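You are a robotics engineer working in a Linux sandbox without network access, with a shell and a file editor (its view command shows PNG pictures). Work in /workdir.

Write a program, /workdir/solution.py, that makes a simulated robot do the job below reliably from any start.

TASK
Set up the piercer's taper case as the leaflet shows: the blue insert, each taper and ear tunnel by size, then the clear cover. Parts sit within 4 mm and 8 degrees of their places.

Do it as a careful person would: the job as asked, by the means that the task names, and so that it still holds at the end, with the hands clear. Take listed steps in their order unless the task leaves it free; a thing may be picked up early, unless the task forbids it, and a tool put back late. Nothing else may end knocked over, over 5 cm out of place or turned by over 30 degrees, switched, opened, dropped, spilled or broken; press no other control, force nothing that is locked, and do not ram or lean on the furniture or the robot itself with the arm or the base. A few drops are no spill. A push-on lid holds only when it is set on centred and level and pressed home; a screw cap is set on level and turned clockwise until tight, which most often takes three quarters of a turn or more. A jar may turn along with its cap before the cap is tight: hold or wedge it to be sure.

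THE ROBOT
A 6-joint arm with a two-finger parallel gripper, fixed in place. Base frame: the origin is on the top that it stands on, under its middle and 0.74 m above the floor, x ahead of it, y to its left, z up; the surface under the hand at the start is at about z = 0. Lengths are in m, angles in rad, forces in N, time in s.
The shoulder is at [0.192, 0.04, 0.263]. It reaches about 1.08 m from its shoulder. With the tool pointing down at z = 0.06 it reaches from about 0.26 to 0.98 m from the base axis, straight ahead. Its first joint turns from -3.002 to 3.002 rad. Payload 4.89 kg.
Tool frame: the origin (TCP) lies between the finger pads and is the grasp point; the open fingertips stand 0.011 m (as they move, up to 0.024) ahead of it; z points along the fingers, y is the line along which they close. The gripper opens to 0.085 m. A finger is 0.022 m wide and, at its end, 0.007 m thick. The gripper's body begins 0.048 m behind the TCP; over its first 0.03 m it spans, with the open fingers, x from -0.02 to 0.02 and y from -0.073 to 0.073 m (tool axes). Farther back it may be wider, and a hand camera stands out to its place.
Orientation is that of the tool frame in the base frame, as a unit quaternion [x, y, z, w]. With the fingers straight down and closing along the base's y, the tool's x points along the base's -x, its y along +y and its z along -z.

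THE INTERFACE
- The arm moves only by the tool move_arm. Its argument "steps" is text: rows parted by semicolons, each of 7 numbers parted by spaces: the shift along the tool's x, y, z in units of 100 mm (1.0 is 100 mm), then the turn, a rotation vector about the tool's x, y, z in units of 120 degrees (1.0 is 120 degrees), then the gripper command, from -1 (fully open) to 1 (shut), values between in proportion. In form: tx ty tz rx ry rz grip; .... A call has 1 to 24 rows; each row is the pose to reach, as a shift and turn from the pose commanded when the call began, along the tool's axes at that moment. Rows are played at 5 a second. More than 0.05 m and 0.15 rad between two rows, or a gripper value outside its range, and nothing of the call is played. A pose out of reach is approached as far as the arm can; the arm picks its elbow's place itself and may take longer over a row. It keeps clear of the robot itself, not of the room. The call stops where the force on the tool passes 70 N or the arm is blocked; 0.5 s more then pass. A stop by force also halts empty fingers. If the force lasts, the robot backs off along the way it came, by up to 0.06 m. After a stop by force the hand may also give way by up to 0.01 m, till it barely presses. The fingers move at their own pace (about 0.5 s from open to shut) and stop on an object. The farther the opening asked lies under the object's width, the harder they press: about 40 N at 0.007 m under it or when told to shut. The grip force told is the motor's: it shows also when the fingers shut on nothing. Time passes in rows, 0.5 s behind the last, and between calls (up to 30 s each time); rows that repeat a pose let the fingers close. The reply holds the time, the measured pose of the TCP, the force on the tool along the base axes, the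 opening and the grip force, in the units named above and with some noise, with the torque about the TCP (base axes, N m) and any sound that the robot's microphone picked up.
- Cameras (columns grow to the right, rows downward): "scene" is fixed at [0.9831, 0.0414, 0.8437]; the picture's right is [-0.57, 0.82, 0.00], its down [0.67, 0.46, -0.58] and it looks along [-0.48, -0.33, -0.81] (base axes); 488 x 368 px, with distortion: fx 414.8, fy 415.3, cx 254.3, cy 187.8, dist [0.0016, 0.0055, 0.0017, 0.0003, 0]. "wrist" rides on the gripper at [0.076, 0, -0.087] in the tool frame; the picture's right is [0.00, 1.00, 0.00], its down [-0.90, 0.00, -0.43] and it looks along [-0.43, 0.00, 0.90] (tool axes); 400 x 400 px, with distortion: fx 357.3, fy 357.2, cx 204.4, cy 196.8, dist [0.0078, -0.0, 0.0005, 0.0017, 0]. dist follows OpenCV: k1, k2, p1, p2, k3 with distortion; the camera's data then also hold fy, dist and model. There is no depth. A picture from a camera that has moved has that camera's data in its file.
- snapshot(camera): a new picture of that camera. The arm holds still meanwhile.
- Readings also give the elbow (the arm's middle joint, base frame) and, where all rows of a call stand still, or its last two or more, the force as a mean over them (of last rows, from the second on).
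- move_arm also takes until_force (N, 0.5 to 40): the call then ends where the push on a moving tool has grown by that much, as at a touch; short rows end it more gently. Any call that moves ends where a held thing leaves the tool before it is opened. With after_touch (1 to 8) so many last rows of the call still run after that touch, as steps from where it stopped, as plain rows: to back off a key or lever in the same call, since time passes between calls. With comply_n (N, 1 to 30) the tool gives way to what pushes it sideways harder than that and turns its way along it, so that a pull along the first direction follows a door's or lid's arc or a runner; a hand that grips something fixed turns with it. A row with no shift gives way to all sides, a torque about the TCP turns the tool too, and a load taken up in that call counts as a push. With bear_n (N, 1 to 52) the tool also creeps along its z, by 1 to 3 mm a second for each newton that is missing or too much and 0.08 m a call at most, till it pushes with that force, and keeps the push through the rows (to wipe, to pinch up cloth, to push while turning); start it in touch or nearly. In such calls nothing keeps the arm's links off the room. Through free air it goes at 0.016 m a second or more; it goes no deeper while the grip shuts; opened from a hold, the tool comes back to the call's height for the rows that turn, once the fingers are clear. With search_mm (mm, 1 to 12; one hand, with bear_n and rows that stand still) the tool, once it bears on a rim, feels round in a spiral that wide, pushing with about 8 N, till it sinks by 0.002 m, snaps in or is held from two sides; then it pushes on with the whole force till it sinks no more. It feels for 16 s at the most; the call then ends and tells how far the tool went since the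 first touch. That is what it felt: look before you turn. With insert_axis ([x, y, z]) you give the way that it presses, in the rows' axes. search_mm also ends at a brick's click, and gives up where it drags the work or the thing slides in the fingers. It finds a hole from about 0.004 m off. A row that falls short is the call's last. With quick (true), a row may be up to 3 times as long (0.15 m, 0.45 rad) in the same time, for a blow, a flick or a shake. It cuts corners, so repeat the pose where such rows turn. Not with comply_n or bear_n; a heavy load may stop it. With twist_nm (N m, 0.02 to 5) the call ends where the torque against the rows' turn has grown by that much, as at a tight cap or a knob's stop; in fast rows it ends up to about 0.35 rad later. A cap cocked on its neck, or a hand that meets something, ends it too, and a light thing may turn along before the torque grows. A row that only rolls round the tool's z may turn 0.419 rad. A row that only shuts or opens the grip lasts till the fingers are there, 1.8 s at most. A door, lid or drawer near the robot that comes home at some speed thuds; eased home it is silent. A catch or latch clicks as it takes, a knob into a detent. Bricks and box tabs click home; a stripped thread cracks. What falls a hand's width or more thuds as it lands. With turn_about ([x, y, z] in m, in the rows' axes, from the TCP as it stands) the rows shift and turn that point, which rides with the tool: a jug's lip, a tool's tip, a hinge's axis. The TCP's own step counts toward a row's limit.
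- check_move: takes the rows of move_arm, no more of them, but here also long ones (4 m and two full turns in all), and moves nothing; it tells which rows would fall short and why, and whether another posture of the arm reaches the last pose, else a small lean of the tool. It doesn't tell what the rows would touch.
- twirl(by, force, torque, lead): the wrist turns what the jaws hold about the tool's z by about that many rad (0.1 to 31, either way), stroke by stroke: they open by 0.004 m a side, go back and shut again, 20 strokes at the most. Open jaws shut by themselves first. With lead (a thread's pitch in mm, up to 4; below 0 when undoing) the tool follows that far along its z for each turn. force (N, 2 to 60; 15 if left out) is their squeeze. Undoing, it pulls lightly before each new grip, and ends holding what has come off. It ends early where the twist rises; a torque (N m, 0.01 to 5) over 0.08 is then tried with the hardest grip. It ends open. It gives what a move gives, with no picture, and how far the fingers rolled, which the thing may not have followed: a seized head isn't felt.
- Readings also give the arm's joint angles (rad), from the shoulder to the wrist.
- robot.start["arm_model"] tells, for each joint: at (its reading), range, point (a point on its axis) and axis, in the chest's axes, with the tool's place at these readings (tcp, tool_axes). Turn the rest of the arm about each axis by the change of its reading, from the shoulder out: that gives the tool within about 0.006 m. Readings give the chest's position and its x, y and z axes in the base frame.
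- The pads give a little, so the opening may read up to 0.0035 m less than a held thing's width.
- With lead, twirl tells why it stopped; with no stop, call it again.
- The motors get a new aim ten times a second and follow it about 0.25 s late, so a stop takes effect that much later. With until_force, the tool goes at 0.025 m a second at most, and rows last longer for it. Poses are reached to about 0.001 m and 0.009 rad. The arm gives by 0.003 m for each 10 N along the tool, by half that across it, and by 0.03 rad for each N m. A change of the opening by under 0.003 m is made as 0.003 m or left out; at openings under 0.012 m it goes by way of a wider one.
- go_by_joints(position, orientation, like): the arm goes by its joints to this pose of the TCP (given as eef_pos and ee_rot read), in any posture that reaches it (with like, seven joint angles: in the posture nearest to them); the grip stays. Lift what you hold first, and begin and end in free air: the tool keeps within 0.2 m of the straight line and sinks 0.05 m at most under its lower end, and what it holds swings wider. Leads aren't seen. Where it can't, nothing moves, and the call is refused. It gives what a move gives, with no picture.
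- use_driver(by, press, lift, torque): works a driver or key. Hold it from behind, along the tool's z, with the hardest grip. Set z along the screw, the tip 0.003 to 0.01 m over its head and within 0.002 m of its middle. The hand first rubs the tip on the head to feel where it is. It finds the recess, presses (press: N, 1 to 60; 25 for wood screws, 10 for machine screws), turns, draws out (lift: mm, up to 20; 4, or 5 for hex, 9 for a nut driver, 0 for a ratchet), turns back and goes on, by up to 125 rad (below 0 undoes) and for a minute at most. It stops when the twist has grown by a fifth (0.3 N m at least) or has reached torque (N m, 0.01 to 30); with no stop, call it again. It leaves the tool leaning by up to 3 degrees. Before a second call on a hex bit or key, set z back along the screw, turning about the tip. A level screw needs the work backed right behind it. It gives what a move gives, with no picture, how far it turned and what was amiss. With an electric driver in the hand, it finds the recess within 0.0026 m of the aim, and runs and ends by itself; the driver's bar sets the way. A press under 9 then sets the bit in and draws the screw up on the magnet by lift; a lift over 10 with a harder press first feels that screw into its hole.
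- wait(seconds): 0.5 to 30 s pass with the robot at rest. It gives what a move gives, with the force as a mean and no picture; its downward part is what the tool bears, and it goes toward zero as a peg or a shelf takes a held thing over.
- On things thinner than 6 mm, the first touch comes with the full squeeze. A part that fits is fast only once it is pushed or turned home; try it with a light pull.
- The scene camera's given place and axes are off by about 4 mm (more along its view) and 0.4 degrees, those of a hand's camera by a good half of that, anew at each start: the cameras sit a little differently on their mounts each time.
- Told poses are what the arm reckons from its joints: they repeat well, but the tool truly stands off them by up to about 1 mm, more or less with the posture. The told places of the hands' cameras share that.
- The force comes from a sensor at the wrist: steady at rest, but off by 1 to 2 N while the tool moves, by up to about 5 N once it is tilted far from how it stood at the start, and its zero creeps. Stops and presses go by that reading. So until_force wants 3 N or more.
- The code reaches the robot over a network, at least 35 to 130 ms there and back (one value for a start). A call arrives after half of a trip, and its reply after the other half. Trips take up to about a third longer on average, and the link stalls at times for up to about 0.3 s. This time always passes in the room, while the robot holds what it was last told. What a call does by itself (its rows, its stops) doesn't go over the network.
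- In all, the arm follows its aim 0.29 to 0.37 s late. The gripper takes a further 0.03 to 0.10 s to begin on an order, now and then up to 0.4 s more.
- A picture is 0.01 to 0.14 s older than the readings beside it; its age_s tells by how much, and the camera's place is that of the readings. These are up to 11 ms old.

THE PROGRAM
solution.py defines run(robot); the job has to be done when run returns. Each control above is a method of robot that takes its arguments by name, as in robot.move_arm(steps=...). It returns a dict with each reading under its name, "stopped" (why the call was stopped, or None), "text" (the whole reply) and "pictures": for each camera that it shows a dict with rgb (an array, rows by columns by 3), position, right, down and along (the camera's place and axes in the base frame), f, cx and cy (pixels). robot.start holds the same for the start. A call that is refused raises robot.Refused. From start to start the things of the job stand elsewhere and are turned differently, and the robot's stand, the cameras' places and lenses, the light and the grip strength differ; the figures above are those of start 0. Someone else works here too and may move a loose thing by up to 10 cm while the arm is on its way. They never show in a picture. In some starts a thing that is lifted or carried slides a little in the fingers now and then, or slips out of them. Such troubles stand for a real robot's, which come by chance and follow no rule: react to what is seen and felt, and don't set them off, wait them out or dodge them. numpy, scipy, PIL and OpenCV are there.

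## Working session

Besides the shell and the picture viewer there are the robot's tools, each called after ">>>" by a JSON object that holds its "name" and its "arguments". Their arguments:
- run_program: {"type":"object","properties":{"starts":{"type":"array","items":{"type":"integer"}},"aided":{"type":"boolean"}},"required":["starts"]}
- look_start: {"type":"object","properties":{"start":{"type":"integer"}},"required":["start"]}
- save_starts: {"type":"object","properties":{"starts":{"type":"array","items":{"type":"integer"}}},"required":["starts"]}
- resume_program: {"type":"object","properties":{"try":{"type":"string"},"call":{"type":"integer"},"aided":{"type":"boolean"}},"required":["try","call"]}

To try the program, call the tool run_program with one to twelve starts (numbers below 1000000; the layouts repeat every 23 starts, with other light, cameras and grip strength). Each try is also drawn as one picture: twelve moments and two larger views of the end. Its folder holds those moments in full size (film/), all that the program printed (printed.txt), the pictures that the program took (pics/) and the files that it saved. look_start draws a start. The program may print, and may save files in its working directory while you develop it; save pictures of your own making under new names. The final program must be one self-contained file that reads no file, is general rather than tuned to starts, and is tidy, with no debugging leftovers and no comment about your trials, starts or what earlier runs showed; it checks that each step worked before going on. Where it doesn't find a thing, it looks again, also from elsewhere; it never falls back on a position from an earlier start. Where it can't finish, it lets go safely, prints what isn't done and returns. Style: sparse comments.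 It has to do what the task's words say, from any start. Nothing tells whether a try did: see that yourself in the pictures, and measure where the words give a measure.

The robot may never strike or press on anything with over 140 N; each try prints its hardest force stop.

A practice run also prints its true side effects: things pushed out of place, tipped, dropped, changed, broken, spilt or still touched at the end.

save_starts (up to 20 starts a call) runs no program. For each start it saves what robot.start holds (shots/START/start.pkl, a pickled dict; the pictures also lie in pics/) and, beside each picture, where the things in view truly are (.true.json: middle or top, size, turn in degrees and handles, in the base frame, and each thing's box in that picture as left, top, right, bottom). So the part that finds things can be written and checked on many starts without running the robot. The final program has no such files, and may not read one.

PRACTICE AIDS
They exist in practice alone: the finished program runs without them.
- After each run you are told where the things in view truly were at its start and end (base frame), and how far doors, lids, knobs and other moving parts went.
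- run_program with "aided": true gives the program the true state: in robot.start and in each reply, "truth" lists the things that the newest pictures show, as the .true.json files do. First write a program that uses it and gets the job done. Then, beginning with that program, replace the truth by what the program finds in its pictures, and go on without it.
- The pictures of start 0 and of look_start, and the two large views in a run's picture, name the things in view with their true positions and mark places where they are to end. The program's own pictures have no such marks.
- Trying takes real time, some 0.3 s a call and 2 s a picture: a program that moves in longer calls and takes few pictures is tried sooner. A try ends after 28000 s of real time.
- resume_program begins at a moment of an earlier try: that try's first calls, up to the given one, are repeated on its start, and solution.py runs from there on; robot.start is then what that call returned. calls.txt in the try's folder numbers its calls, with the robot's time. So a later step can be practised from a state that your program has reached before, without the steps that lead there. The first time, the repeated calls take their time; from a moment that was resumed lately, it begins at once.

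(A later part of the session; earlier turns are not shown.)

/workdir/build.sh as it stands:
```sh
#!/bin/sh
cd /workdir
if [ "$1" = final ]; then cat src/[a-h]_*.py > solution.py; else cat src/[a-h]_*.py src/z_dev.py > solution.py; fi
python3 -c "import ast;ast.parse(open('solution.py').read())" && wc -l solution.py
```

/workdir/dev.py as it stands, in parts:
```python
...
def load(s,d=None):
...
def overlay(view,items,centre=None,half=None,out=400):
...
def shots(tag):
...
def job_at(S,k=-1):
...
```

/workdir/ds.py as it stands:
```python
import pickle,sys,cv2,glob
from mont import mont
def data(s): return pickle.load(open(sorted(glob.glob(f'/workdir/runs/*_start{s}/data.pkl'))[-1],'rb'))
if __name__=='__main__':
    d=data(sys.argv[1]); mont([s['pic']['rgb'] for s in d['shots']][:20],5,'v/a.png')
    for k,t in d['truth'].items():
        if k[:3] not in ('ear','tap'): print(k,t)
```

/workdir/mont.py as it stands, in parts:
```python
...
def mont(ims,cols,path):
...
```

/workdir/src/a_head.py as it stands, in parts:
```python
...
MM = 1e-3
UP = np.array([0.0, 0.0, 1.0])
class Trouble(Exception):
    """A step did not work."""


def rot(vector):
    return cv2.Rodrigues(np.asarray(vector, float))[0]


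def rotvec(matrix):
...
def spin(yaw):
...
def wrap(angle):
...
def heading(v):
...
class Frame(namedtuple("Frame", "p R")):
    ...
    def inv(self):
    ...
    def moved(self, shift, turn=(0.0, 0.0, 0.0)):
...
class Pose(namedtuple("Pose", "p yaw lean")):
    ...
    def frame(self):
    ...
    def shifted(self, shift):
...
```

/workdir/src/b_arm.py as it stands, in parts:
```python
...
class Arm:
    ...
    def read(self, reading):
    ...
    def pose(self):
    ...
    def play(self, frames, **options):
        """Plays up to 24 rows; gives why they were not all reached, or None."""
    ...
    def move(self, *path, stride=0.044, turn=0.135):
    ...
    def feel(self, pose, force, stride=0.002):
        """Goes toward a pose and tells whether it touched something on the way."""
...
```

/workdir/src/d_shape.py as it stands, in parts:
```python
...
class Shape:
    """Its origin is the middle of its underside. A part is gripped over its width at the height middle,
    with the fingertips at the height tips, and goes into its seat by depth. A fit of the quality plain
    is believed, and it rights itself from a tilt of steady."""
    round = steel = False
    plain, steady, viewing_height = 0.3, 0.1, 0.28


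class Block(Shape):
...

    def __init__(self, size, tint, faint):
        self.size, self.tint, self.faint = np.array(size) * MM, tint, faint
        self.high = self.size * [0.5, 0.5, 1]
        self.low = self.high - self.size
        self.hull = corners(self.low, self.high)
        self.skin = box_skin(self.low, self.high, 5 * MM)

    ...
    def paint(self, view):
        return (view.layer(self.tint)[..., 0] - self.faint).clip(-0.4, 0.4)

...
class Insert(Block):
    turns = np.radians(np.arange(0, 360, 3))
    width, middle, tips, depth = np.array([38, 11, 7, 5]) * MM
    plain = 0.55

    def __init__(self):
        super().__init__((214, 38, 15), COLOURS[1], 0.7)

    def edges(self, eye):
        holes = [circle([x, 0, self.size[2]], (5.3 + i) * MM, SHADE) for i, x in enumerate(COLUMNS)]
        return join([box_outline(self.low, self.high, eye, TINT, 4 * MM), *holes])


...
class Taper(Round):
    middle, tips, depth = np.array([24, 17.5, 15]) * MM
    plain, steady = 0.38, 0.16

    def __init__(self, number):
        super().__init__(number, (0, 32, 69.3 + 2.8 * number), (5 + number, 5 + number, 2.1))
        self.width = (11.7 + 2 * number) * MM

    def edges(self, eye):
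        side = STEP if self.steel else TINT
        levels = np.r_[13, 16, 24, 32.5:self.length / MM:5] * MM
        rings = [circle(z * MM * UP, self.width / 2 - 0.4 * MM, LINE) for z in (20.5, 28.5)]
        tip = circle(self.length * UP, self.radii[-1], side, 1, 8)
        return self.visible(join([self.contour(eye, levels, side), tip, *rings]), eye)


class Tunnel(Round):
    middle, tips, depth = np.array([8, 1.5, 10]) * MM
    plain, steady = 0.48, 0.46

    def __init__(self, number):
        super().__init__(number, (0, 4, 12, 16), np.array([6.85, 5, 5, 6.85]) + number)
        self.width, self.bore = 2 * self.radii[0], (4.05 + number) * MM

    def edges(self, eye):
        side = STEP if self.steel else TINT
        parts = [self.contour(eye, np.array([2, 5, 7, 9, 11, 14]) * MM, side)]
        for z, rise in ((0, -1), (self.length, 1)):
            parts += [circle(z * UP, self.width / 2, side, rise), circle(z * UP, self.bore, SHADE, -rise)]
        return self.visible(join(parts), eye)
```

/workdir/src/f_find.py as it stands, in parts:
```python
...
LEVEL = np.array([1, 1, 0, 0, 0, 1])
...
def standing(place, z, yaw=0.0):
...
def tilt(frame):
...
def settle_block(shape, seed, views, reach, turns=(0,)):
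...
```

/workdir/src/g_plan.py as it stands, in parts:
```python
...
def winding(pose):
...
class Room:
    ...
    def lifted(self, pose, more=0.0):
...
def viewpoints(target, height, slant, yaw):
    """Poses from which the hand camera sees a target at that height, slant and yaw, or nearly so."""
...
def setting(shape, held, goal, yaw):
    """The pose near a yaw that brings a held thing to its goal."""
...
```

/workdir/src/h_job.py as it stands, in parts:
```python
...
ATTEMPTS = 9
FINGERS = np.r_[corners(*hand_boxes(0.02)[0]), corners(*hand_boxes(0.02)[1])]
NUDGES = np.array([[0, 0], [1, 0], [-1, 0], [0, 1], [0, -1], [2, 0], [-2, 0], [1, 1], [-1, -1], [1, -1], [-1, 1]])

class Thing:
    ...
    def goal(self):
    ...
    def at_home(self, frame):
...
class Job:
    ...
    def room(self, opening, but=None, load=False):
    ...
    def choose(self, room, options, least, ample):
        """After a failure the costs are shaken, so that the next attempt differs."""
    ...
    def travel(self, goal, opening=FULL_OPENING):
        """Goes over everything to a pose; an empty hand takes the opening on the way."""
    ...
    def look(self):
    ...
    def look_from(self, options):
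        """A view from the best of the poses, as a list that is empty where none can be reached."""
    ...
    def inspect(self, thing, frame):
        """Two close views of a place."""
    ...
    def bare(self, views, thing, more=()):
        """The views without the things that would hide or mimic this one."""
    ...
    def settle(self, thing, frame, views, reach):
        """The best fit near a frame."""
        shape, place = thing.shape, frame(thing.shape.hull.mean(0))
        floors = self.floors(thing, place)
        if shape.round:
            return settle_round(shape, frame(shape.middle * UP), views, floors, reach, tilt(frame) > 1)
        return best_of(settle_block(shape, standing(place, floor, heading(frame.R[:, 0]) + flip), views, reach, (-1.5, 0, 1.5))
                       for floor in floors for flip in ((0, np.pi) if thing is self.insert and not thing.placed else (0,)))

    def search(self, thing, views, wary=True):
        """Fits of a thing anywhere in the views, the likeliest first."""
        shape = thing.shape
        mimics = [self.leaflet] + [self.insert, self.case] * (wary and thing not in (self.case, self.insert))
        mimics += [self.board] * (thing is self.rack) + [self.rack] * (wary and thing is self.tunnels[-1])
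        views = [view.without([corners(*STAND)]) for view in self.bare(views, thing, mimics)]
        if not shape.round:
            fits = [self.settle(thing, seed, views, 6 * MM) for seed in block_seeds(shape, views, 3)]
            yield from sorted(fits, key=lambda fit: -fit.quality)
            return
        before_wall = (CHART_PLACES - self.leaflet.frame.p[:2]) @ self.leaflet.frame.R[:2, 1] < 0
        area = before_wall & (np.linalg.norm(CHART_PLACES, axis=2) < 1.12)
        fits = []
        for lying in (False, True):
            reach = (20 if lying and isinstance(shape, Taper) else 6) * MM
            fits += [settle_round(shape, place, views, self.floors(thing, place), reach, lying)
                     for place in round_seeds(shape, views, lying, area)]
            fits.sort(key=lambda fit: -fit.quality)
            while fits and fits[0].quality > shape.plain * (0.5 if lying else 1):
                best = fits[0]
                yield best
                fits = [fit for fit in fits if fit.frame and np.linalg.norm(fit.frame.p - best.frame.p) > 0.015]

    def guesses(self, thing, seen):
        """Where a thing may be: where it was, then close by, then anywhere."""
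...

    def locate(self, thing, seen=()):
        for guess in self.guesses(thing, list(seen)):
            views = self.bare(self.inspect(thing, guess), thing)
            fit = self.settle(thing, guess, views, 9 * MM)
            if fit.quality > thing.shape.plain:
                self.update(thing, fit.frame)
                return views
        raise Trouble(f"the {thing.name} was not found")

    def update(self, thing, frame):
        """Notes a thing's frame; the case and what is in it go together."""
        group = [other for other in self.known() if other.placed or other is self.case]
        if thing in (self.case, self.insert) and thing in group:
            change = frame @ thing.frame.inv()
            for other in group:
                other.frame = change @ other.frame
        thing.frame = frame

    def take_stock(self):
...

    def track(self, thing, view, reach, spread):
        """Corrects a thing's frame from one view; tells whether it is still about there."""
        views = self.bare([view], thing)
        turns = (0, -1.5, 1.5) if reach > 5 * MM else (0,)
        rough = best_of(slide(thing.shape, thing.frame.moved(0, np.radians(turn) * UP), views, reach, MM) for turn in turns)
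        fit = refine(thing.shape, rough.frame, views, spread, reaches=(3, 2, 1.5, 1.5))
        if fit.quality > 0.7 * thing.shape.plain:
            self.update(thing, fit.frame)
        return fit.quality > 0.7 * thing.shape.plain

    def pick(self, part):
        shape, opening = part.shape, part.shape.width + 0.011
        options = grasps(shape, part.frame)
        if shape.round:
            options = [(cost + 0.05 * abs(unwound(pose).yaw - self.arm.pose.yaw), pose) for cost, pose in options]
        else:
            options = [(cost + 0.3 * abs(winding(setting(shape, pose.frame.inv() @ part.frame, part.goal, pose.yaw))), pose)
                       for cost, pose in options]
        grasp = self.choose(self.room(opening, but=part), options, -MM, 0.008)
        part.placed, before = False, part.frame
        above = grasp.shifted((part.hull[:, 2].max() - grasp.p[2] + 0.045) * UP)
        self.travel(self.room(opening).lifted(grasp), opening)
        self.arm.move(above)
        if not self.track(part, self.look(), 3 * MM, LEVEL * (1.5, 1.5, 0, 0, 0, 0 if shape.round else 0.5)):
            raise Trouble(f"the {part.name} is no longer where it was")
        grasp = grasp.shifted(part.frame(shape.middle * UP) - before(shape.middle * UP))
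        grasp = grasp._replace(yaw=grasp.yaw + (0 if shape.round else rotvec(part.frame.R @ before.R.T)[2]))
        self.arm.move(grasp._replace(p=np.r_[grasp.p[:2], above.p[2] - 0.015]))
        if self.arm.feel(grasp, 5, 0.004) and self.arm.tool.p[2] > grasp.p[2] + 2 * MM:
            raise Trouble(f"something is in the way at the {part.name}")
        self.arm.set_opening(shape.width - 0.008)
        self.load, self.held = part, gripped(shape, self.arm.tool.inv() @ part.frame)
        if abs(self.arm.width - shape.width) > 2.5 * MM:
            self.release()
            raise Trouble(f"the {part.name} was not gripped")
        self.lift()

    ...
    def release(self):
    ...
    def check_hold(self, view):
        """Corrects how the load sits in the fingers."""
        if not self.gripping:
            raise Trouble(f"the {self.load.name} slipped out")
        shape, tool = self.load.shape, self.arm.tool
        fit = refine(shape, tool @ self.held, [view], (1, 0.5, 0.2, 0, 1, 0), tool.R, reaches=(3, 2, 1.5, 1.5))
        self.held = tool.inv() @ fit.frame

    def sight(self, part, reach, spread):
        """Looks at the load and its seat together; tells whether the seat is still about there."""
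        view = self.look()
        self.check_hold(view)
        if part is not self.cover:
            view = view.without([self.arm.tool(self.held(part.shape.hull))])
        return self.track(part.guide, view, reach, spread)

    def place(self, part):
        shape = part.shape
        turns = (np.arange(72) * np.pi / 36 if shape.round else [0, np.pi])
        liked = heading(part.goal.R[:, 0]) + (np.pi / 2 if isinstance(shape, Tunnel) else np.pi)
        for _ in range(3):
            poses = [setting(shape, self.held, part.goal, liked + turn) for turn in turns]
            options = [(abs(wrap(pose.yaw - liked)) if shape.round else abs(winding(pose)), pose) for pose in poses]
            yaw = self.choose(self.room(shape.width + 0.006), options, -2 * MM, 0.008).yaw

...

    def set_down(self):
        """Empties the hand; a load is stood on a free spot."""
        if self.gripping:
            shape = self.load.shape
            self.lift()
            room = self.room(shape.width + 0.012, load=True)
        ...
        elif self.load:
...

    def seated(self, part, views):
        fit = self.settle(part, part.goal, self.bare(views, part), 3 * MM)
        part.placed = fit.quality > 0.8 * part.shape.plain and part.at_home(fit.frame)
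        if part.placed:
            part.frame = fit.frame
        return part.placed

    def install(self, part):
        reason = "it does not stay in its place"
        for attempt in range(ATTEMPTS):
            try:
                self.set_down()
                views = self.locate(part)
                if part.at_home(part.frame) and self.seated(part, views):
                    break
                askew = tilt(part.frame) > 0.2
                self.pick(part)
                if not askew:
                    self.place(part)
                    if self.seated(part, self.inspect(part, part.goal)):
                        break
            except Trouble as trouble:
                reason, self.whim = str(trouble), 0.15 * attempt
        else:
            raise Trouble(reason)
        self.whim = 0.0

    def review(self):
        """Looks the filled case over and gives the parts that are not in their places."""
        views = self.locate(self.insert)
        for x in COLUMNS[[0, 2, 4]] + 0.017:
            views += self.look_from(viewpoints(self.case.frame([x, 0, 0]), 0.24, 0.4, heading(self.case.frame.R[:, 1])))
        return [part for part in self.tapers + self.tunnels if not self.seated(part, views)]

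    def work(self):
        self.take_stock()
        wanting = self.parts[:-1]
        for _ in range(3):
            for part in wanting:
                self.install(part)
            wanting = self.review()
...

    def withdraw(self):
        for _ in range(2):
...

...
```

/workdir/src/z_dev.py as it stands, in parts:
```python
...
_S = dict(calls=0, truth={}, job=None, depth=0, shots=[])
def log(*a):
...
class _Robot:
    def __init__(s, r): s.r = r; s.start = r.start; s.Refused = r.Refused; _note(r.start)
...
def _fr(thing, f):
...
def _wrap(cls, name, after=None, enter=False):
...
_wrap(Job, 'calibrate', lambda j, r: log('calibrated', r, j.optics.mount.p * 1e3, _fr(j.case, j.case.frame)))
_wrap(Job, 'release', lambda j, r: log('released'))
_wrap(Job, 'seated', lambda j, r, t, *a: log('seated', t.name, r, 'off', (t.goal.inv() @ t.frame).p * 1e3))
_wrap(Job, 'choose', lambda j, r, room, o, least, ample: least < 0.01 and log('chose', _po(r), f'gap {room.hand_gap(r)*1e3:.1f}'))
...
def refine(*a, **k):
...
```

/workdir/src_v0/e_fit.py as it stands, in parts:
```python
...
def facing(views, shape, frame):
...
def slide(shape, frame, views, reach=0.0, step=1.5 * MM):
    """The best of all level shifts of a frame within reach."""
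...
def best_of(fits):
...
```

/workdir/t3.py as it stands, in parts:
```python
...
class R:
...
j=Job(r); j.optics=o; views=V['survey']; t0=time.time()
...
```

View /workdir/m.png

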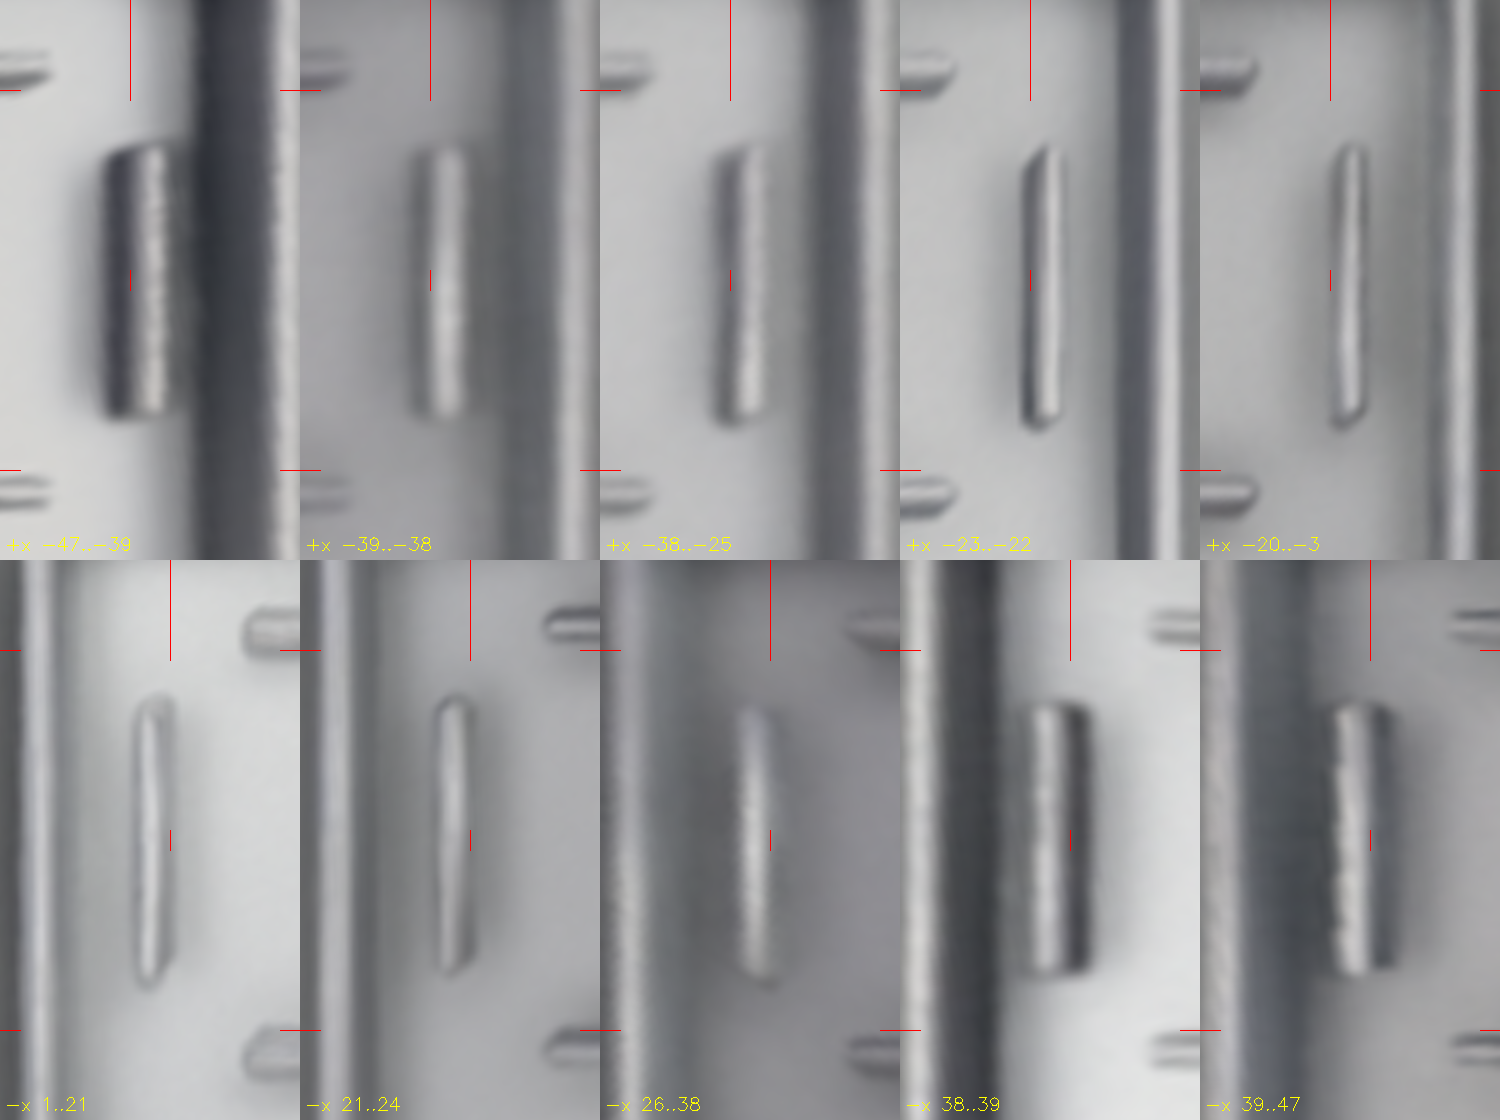

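```bash
cd /workdir && cat > t9.py <<'EOF'
from dev import *
X=shots('010_start0'); by={x['call']:x for x in X}
for calls in ((96,98),(121,123),(196,198)):
    k=X.index(by[calls[1]]); j=job_at(X,k); v=[by[c]['view'] for c in calls]
    if calls[0]==96: j.insert.frame=j.insert.goal
    c=refine(j.case.shape,j.case.frame,j.bare(v,j.case),3*LEVEL)
    f=refine(j.insert.shape,j.insert.goal,j.bare(v,j.insert),(3,3,3,3,3,3),reaches=(4,3,3,2,2,1.5,1.5))
    own=(c.frame@j.insert.home).inv()@f.frame; print(c.quality,c.frame.p*1e3,f.quality,own.p*1e3,rotvec(own.R)*1e3)
EOF
python3 t9.py
```

```text
0.7913708695007639 [ 567.25 -204.72    0.  ] 0.8642690587926793 [1.24 1.1  2.35] [ 31.91 -26.01   0.01]
0.7410469816423573 [ 567.16 -204.96    0.  ] 0.7970846742867662 [1.85 1.42 2.3 ] [ 45.57 -35.89  -1.78]
0.7669331744000628 [ 567.3  -204.48    0.  ] 0.7983792849949428 [1.89 1.43 1.9 ] [ 43.91 -25.51   1.22]
```

```bash
cd /workdir && cat > t9.py <<'EOF'
from dev import *
X=shots('010_start0'); by={x['call']:x for x in X}
for calls in ((96,98),(121,123),(146,148),(171,173),(196,198),(198,)):
    k=X.index(by[calls[-1]]); j=job_at(X,k); v=[by[c]['view'] for c in calls]
    if calls[0]==96: j.insert.frame=j.insert.goal
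    o=[]
    for p in j.tapers+j.tunnels:
        w=facing(j.bare(v,p),p.shape,p.goal)
        f=refine(p.shape,p.goal,w,(1,1,.5,3,3,3),reaches=(3,2,1.5)); o.append(f'{f.quality:.2f}'+('*' if p.at_home(f.frame) else ' '))
    print(*o)
v=by[198]['view']; p=j.tapers
ims=[overlay(w,[(q.shape,q.goal)],q.goal(.04*UP),50,400) for w in (by[196]['view'],v) for q in p[:4]]
for c,n in ((115,0),(140,1),(165,2),(190,3)):
    x=by[c]; f=Frame(*x['tool'])@Frame(*x['held']); ims.append(overlay(x['view'],[(p[n].shape,f)],f(.045*UP),100,400))
mont(ims,4,'m.png')
EOF
python3 t9.py
```

```text
-0.18* -0.21* -0.11* -0.16* -0.26* -0.09* -0.00* -0.03* 0.04* 0.08* 0.03* 0.09*
0.52* -0.36* -0.31* -0.35* -0.24* 0.00* 0.11* 0.05* 0.08* -0.04* -0.03* 0.00*
0.46* 0.40* -0.26* -0.28* -0.34* -0.18* 0.06* 0.06* 0.03* 0.06* -0.05* 0.14*
0.41* 0.35* 0.36* -0.09* -0.27* -0.17* -0.01* -0.01* 0.04* 0.02* 0.04* 0.11*
0.44* 0.25* 0.29* 0.27* -0.11* -0.09* 0.01* -0.05* -0.02* 0.04* 0.02* 0.10*
0.00* 0.33* 0.26* 0.23* -0.24* -0.25* 0.03* -0.05* -0.07* -0.07* -0.05* 0.10*
```

View /workdir/m.png

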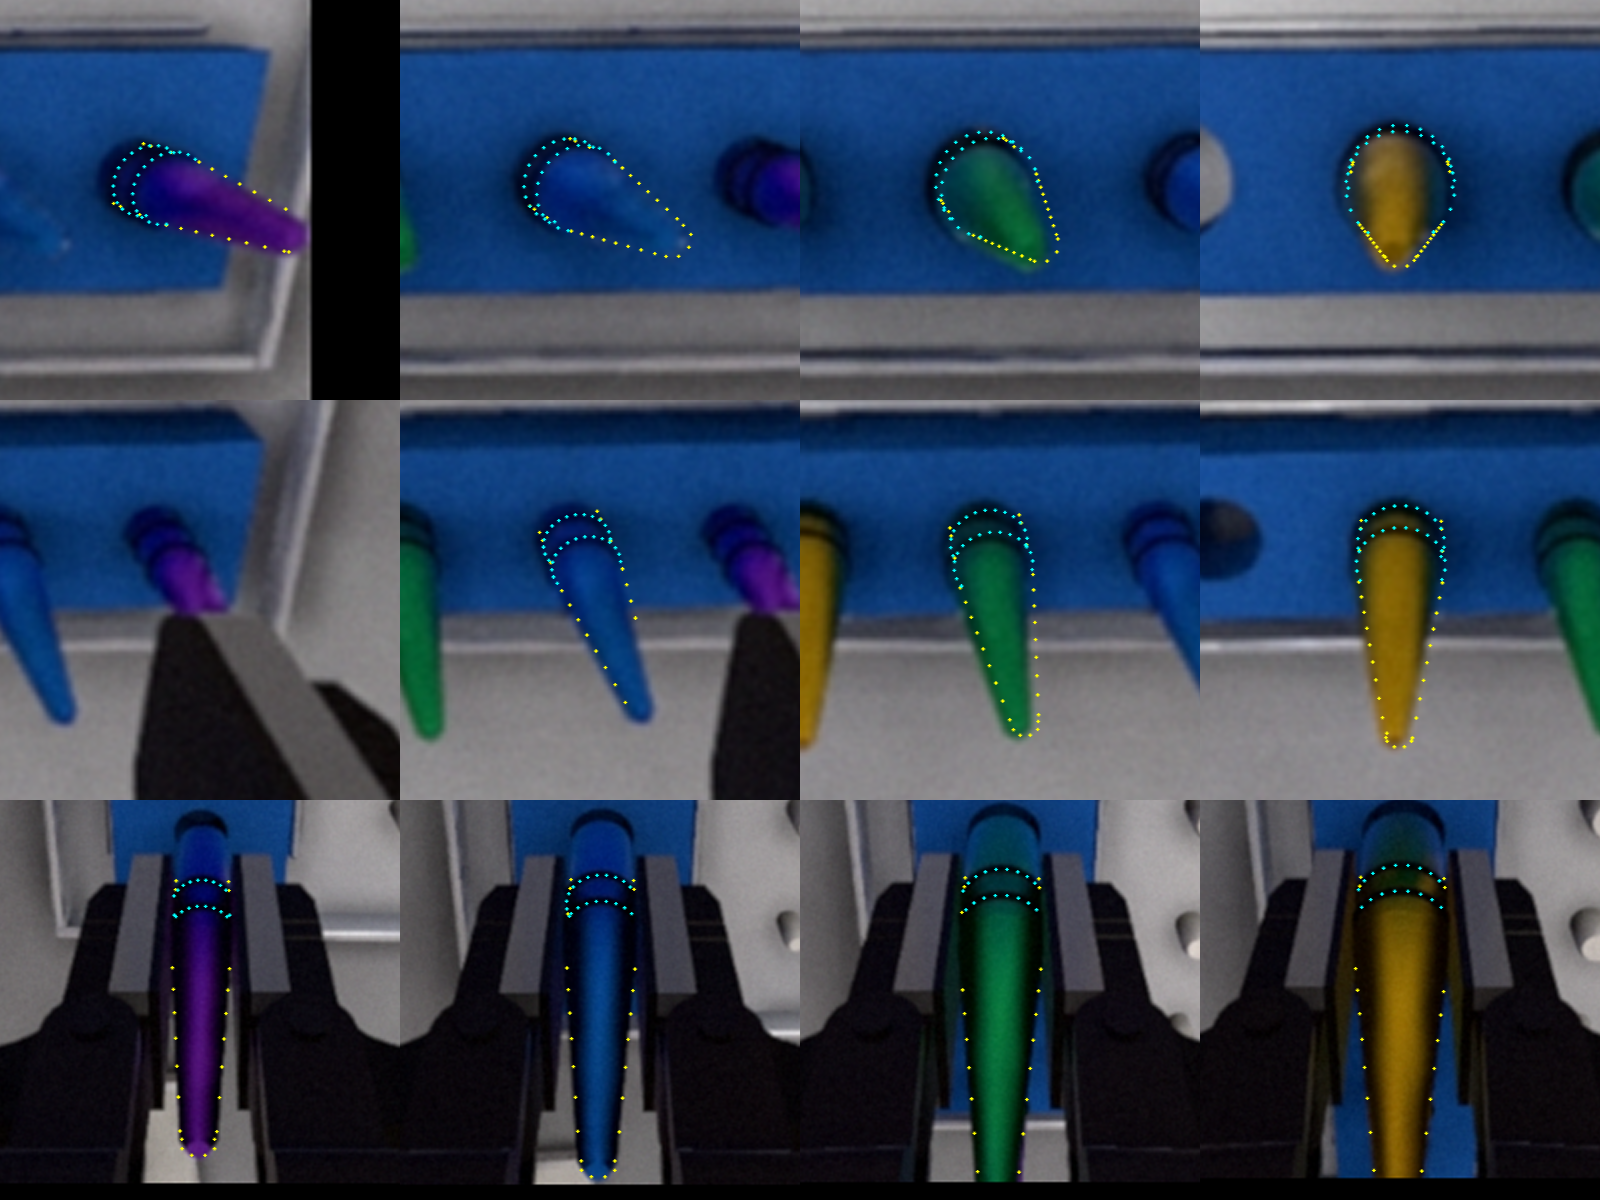

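```bash
cd /workdir && python3 - <<'EOF'
p='src/h_job.py'; s=open(p).read()
def rep(a,b,cnt=1):
    global s
    assert s.count(a)>=1,a
    s=s.replace(a,b)
def between(a,b,new):
    global s
    i=s.index(a); k=s.index(b,i); s=s[:i]+new+s[k:]
rep("NUDGES = np.array([[0, 0], [1, 0], [-1, 0], [0, 1], [0, -1], [2, 0], [-2, 0], [1, 1], [-1, -1], [1, -1], [-1, 1]])",
    "NUDGES = np.array([[0, 0], [0, 0], [1, 0], [-1, 0], [0, 0.7], [0, -0.7], [2, 0], [-2, 0]]) * MM")
between("        return best_of(settle_block(shape, standing(place","    def search",'''        flips = (0, np.pi) if thing is self.insert and not thing.placed else (0,)
        seeds = [standing(place, floor, heading(frame.R[:, 0]) + flip) for floor in floors for flip in flips]
        fit = best_of(settle_block(shape, seed, views, reach, (-1.5, 0, 1.5)) for seed in seeds)
        if thing.guide and len(views) > 1:
            free = refine(shape, fit.frame, facing(views, shape, fit.frame), [3] * 6, reaches=(4, 4, 3, 2, 1.5, 1.5))
            rise = (free.frame(shape.hull) - fit.frame(shape.hull))[:, 2].max()
            return free if rise > 3 * MM and free.quality > fit.quality else fit
        return fit

''')
between("    def locate(","    def update",'''    def locate(self, thing, seen=()):
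        best, plain = best_of([]), thing.shape.plain
        for guess in self.guesses(thing, list(seen)):
            fit = self.settle(thing, guess, self.bare(self.inspect(thing, guess), thing), 9 * MM)
            best = best_of([best, fit])
            if best.quality > plain:
                break
        if best.quality < 0.65 * plain:
            raise Lost(f"the {thing.name} was not found")
        self.update(thing, best.frame)

''')
between("    def track(","    def pick",'''    def track(self, thing, views, reach, spread):
        """Corrects a thing's frame; tells whether it is still about there."""
        views = self.bare(views, thing)
        turns = np.radians([0, -1.5, 1.5] if reach > 5 * MM else [0])
        rough = best_of(slide(thing.shape, thing.frame.moved(0, turn * UP), views, reach, MM) for turn in turns)
        fit = refine(thing.shape, rough.frame, views, spread, reaches=(3, 2, 1.5, 1.5))
        if fit.quality > thing.shape.faint:
            self.update(thing, fit.frame)
        return fit.quality > thing.shape.faint

''')
rep("self.track(part, self.look(), 3 * MM","self.track(part, [self.look()], 3 * MM")
rep("return self.track(part.guide, view, reach, spread)","return self.track(part.guide, [view], reach, spread)")
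rep('''        fit = refine(shape, tool @ self.held, [view], (1, 0.5, 0.2, 0, 1, 0), tool.R, reaches=(3, 2, 1.5, 1.5))
''','''        spread = (1, 0.3, 0.2, 0, 1, 0 if shape.round else 0.3)
        fit = refine(shape, tool @ self.held, [view], spread, tool.R, reaches=(3, 2, 1.5, 1.5))
''')
between("    def place(","    def set_down",'''    def seat(self, yaw, height=0.0):
        return setting(self.load.shape, self.held, self.load.goal, yaw).shifted(height * UP)

    def bring(self, part):
        """Carries a part to above its seat, and gives the yaw to set it in with."""
        shape = part.shape
        for _ in range(3):
            liked = heading(part.goal.R[:, 0]) + (np.pi / 2 if isinstance(shape, Tunnel) else np.pi)
            poses = [self.seat(liked + turn) for turn in np.arange(0, 2 * np.pi, np.pi / 36 if shape.round else np.pi)]
            options = [(abs(wrap(pose.yaw - liked) if shape.round else winding(pose)), pose) for pose in poses]
            yaw = self.choose(self.room(shape.width + 0.006), options, -2 * MM, 0.008).yaw
            self.travel(self.room(shape.width, load=True).lifted(self.seat(yaw)))
            if self.sight(part, 8 * MM, 2 * LEVEL):
                return yaw
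            self.locate(self.insert if self.insert.placed else self.case)
        raise Trouble("the case keeps moving")

    def tuck(self, seat):
        """Dips a block in by one corner, slides that corner home and levels the block."""
        shape, block = self.load.shape, seat.frame @ self.held
        corner = block(shape.high * [1, 1, 0])

        def tool(outward, height, across, along):
            turn = rot(block.R @ [-across / shape.size[1], along / shape.size[0], 0])
            shift = block.R @ [outward, outward, shape.depth + height]
            return Frame(corner + shift + turn @ (seat.p - corner), turn @ seat.frame.R)

        stages = np.array([[0, 6, 0, 0], [-2, 5, 6.5, 12], [-2, -3.5, 6.5, 12], [1, -3.5, 6.5, 12],
                           [1, -3.5, 0, 12], [0.5, -3.5, 0, 0]]) * MM
        for first, last in zip(stages, stages[1:]):
            rows = [tool(*stage) for stage in np.linspace(first, last, 5)[[1, 2, 3, 4, 4]]]
            self.arm.play(rows, until_force=10)

    def place(self, part):
        shape, yaw = part.shape, self.bring(part)
        for height, nudge in [(0.035, None)] + [(0.006, nudge) for nudge in NUDGES]:
            self.arm.move(self.seat(yaw, shape.depth + height))
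            if not self.sight(part, 2 * MM, LEVEL * (1, 1, 0, 0, 0, 0.3)):
                raise Trouble("the case is no longer where it was")
            if nudge is None:
                continue
            seat = self.seat(yaw).shifted(spin(yaw)[:, :2] @ nudge)
            if shape.round:
                self.arm.move(seat.shifted((shape.depth + 0.003) * UP))
            else:
                self.tuck(seat)
            self.arm.feel(seat, 4)
            if self.arm.tool.p[2] - seat.p[2] < shape.depth / 2:
                self.release()
                return
        raise Trouble(f"the {part.name} does not go in")

''')
between("    def seated(","    def withdraw",'''    def seated(self, part, views):
        """Tells whether the views show a part in its place."""
        self.track(part.guide, views, 3 * MM, 2 * LEVEL)
        views = facing(self.bare(views, part), part.shape, part.goal)
        if part.shape.round:
            fit = refine(part.shape, part.goal, views, (1, 1, 0.5, 3, 3, 3), reaches=(3, 2, 1.5))
        else:
            fit = self.settle(part, part.goal, views, 3 * MM)
        part.placed = fit.quality > part.shape.faint and part.at_home(fit.frame)
        if part.placed:
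            part.frame = fit.frame
        return part.placed

    def install(self, part):
        reason = f"the {part.name} does not stay in its place"
        for attempt in range(ATTEMPTS):
            try:
                self.set_down()
                if not (part.at_home(part.frame) and self.seated(part, self.inspect(part, part.goal))):
                    self.locate(part)
                    askew = tilt(part.frame) > 0.2
                    self.pick(part)
                    if askew:
                        continue
                    self.place(part)
                if part.placed or self.seated(part, self.inspect(part, part.goal)):
                    self.whim = 0.0
                    return
            except Lost:
                raise
            except Trouble as trouble:
                reason, self.whim = str(trouble), 0.15 * attempt
        raise Trouble(reason)

    def review(self):
        """Looks the filled case over and gives the parts that are not in their places."""
        self.locate(self.insert)
        yaw = heading(self.case.frame.R[:, 1])
        views = [view for x in (-0.07, 0, 0.07)
                 for view in self.look_from(viewpoints(self.case.frame([x, 0, 0]), 0.24, 0.4, yaw))]
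        return [part for part in self.parts[:-1] if not self.seated(part, views)]

    def work(self):
        self.take_stock()
        wanting = self.parts[:-1]
        for _ in range(3):
            for part in wanting:
                self.install(part)
            wanting = self.review()
            if not wanting:
                self.install(self.cover)
                return
        raise Trouble("parts keep coming out of their places")

''')
open(p,'w').write(s)
p='src/a_head.py'; s=open(p).read()
rep('''    """A step did not work."""
''','''    """A step did not work."""


class Lost(Trouble):
    """A thing is nowhere to be seen."""
''')
open(p,'w').write(s)
p='src/d_shape.py'; s=open(p).read()
rep("    plain, steady, viewing_height = 0.3, 0.1, 0.28","    plain, faint, steady, viewing_height = 0.3, 0.22, 0.1, 0.28")
rep("    plain = 0.55\n","    plain, faint = 0.6, 0.4\n")
rep("    plain, steady = 0.38, 0.16","    plain, faint, steady = 0.36, 0.15, 0.16")
rep("    plain, steady = 0.48, 0.46","    plain, faint, steady = 0.48, 0.3, 0.46")
rep("def __init__(self, size, tint, faint):\n        self.size, self.tint, self.faint = np.array(size) * MM, tint, faint","def __init__(self, size, tint, shade):\n        self.size, self.tint, self.shade = np.array(size) * MM, tint, shade")
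rep("- self.faint).clip","- self.shade).clip")
rep("""A fit of the quality plain
    is believed, and it rights""","""A fit of the quality plain
    is believed anywhere, one of faint where the thing is expected. It rights""")
open(p,'w').write(s)
p='src/z_dev.py'; s=open(p).read()
rep("""log('seated', t.name, r, 'off',""","""log('seated', t.name, r, f"q {_S['fit'].quality:.2f}", _fr(t, t.frame), 'off',""")
s=s.replace("_wrap(Job, 'release'","_wrap(Job, 'tuck', lambda j, r, s: log('tucked', j.arm.reading['contact_force'], j.arm.reading['wrist_torque']))\n_wrap(Job, 'release'")
open(p,'w').write(s)
EOF
./build.sh
```

```text
1459 solution.py
```

>>> {"name": "run_program", "arguments": {"starts": [0,1,2,9], "aided": true}}

```text
start 0: the program ran to its end; ended at 455 s after 281 calls; force stops 0; side effects: wj tunnel green is still touched; picture: runs/012_start0/film.png
truly, at the start (base frame, m): taper case middle [0.568, -0.205, 0.007], turned 174.0 degrees; taper insert middle [0.553, -0.331, 0.008], turned 173.0 degrees; taper middle [0.826, -0.278, 0.041], turned 180.0 degrees; ear tunnel middle [0.316, -0.253, 0.014], turned 177.0 degrees; taper middle [0.77, -0.336, 0.042], turned 180.0 degrees; ear tunnel middle [0.391, -0.222, 0.014], turned 112.0 degrees; taper middle [0.882, -0.336, 0.044], turned 180.0 degrees; ear tunnel middle [0.256, -0.073, 0.008], turned -42.0 degrees; taper middle [0.882, -0.278, 0.045], turned 180.0 degrees; ear tunnel middle [0.253, -0.284, 0.011], turned -114.0 degrees; taper middle [0.826, -0.336, 0.047], turned 180.0 degrees; ear tunnel middle [0.398, -0.136, 0.008], turned -43.0 degrees; taper middle [0.607, -0.085, 0.042], turned 74.0 degrees; ear tunnel middle [0.431, -0.056, 0.008], turned -114.0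 degrees; case cover middle [0.269, -0.367, 0.058], turned 179.0 degrees; twine reel middle [0.19, -0.56, 0.03], turned 130.0 degrees
truly, at the end (base frame, m): taper case middle [0.566, -0.205, 0.007], turned 174.0 degrees; taper insert middle [0.564, -0.227, 0.014], turned 174.0 degrees; taper middle [0.651, -0.236, 0.039], turned -51.0 degrees; ear tunnel middle [0.656, -0.19, 0.012], turned -172.0 degrees; taper middle [0.619, -0.233, 0.04], turned -51.0 degrees; ear tunnel middle [0.624, -0.187, 0.012], turned 94.0 degrees; taper middle [0.586, -0.229, 0.042], turned -60.0 degrees; ear tunnel middle [0.256, -0.073, 0.144], turned -42.0 degrees; taper middle [0.551, -0.226, 0.043], turned -96.0 degrees; ear tunnel middle [0.253, -0.284, 0.011], turned -114.0 degrees; taper middle [0.515, -0.222, 0.045], turned -96.0 degrees; ear tunnel middle [0.398, -0.136, 0.008], turned -43.0 degrees; taper middle [0.478, -0.219, 0.046], turned 158.0 degrees; ear tunnel middle [0.431, -0.056, 0.008], turned -114.0 degrees; case cover middle [0.269, -0.367, 0.058], turned 179.0 degrees; drip board middle [0.317, -0.226, 0.003], turned 177.0 degrees
Stopped, as no room for the hand. Not in place: 14 mm ear tunnel, 16 mm ear tunnel, 18 mm ear tunnel, 20 mm ear tunnel, cover

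start 1: the program ran to its end; ended at 1025 s after 652 calls; force stops 0; side effects: none; picture: runs/012_start1/film.png
truly, at the start (base frame, m): taper case middle [0.609, -0.06, 0.007], turned 108.0 degrees; taper insert middle [0.621, -0.286, 0.008], turned -169.0 degrees; taper middle [0.812, -0.14, 0.041], turned -179.0 degrees; ear tunnel middle [0.341, -0.169, 0.014], turned -160.0 degrees; taper middle [0.758, -0.199, 0.042], turned -179.0 degrees; ear tunnel middle [0.419, -0.096, 0.007], turned 103.0 degrees; taper middle [0.869, -0.196, 0.044], turned -179.0 degrees; ear tunnel middle [0.282, -0.166, 0.014], turned 156.0 degrees; taper middle [0.868, -0.138, 0.045], turned -179.0 degrees; ear tunnel middle [0.313, -0.227, 0.009], turned -168.0 degrees; taper middle [0.814, -0.198, 0.047], turned -179.0 degrees; ear tunnel middle [0.422, -0.175, 0.011], turned -67.0 degrees; taper middle [0.742, -0.052, 0.042], turned -178.0 degrees; ear tunnel middle [0.417, 0.065, 0.008], turned 105.0 degrees; case cover middle [0.332, -0.328, 0.058], turned 166.0 degrees
truly, at the end (base frame, m): taper case middle [0.609, -0.058, 0.007], turned 109.0 degrees; taper insert middle [0.588, -0.066, 0.014], turned 108.0 degrees; taper middle [0.616, -0.148, 0.039], turned -115.0 degrees; ear tunnel middle [0.659, -0.133, 0.012], turned -160.0 degrees; taper middle [0.605, -0.118, 0.04], turned -83.0 degrees; ear tunnel middle [0.649, -0.103, 0.012], turned 63.0 degrees; taper middle [0.595, -0.086, 0.042], turned -116.0 degrees; ear tunnel middle [0.639, -0.071, 0.012], turned 137.0 degrees; taper middle [0.584, -0.053, 0.043], turned -84.0 degrees; ear tunnel middle [0.628, -0.038, 0.012], turned 169.0 degrees; taper middle [0.572, -0.019, 0.045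], turned -85.0 degrees; ear tunnel middle [0.616, -0.004, 0.012], turned 174.0 degrees; taper middle [0.56, 0.016, 0.046], turned -83.0 degrees; ear tunnel middle [0.604, 0.031, 0.012], turned 9.0 degrees; case cover middle [0.332, -0.328, 0.058], turned 166.0 degrees; drying rack middle [0.813, -0.169, 0.009], turned -179.0 degrees
Stopped, as the 16 mm taper was not found. Not in place: 16 mm taper, cover

start 2: the program ran to its end; ended at 441 s after 276 calls; force stops 0; side effects: none; picture: runs/012_start2/film.png
truly, at the start (base frame, m): taper case middle [0.692, -0.198, 0.007], turned -180.0 degrees; taper insert middle [0.721, -0.336, 0.008], turned 177.0 degrees; taper middle [0.935, -0.232, 0.041], turned -144.0 degrees; ear tunnel middle [0.439, -0.244, 0.014], turned 179.0 degrees; taper middle [0.925, -0.312, 0.042], turned -144.0 degrees; taper middle [1.015, -0.245, 0.044], turned -144.0 degrees; ear tunnel middle [0.435, -0.035, 0.008], turned 42.0 degrees; taper middle [0.98, -0.199, 0.045], turned -144.0 degrees; taper middle [0.97, -0.279, 0.047], turned -144.0 degrees; ear tunnel middle [0.493, -0.245, 0.014], turned 179.0 degrees; taper middle [0.896, -0.02, 0.042], turned -28.0 degrees; ear tunnel middle [0.575, -0.016, 0.008], turned 169.0 degrees; case cover middle [0.383, -0.376, 0.058], turned 160.0 degrees; drip board middle [0.439, -0.217, 0.003], turned 179.0 degrees
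truly, at the end (base frame, m): taper case middle [0.69, -0.198, 0.007], turned -180.0 degrees; taper insert middle [0.691, -0.22, 0.014], turned -180.0 degrees; taper middle [0.778, -0.22, 0.039], turned -53.0 degrees; ear tunnel middle [0.439, -0.244, 0.014], turned 179.0 degrees; taper middle [0.746, -0.22, 0.04], turned 7.0 degrees; ear tunnel middle [0.494, -0.191, 0.014], turned 179.0 degrees; taper middle [0.713, -0.22, 0.042], turned -83.0 degrees; ear tunnel middle [0.435, -0.035, 0.008], turned 42.0 degrees; taper middle [0.678, -0.22, 0.043], turned -99.0 degrees; ear tunnel middle [0.378, -0.216, 0.014], turned -53.0 degrees; taper middle [0.923, -0.291, 0.016], turned 69.0 degrees; ear tunnel middle [0.493, -0.245, 0.014], turned 179.0 degrees; taper middle [0.896, -0.02, 0.042], turned -28.0 degrees; ear tunnel middle [0.575, -0.016, 0.008], turned 169.0 degrees; case cover middle [0.383, -0.376, 0.058], turned 160.0 degrees; drying rack middle [0.948, -0.253, 0.009], turned -145.0 degrees
Stopped, as something is in the way at the 18 mm taper. Not in place: 18 mm taper, 20 mm taper, 10 mm ear tunnel, 12 mm ear tunnel, 14 mm ear tunnel, 16 mm ear tunnel, 18 mm ear tunnel, 20 mm ear tunnel, cover

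start 9: the program ran to its end; ended at 359 s after 202 calls; force stops 0; side effects: wj taper pink is still touched; picture: runs/012_start9/film.png
truly, at the start (base frame, m): taper case middle [0.643, -0.197, 0.007], turned 62.0 degrees; taper insert middle [0.657, -0.39, 0.008], turned -173.0 degrees; taper middle [0.889, -0.219, 0.041], turned 160.0 degrees; ear tunnel middle [0.389, -0.227, 0.014], turned 178.0 degrees; taper middle [0.816, -0.253, 0.042], turned 160.0 degrees; ear tunnel middle [0.522, -0.01, 0.008], turned -101.0 degrees; taper middle [0.921, -0.293, 0.044], turned 160.0 degrees; ear tunnel middle [0.344, -0.166, 0.014], turned -172.0 degrees; taper middle [0.942, -0.238, 0.045], turned 160.0 degrees; taper middle [0.869, -0.273, 0.047], turned 160.0 degrees; ear tunnel middle [0.469, -0.211, 0.014], turned 172.0 degrees; taper middle [0.886, -0.105, 0.011], turned 163.0 degrees; ear tunnel middle [0.472, -0.015, 0.008], turned 83.0 degrees; case cover middle [0.366, -0.362, 0.058], turned 168.0 degrees; drip board middle [0.39, -0.2, 0.003], turned 178.0 degrees
truly, at the end (base frame, m): taper case middle [0.643, -0.196, 0.007], turned 62.0 degrees; taper insert middle [0.624, -0.186, 0.013], turned 62.0 degrees; taper middle [0.583, -0.262, 0.039], turned -152.0 degrees; ear tunnel middle [0.389, -0.227, 0.014], turned 178.0 degrees; taper middle [0.598, -0.235, 0.04], turned -128.0 degrees; ear tunnel middle [0.522, -0.01, 0.008], turned -101.0 degrees; taper middle [0.614, -0.204, 0.042], turned 10.0 degrees; taper middle [0.63, -0.174, 0.043], turned 132.0 degrees; taper middle [0.755, -0.191, 0.17], turned -106.0 degrees; ear tunnel middle [0.469, -0.211, 0.014], turned 172.0 degrees; taper middle [0.886, -0.105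, 0.011], turned 163.0 degrees; ear tunnel middle [0.472, -0.015, 0.008], turned 83.0 degrees; case cover middle [0.366, -0.362, 0.058], turned 168.0 degrees; drying rack middle [0.879, -0.246, 0.009], turned 160.0 degrees; leaflet middle [0.722, -0.538, 0.133], turned -180.0 degrees; drip board middle [0.39, -0.2, 0.003], turned 178.0 degrees
Stopped, as no room for the hand. Not in place: 18 mm taper, 20 mm taper, 10 mm ear tunnel, 12 mm ear tunnel, 14 mm ear tunnel, 16 mm ear tunnel, 18 mm ear tunnel, 20 mm ear tunnel, cover
```

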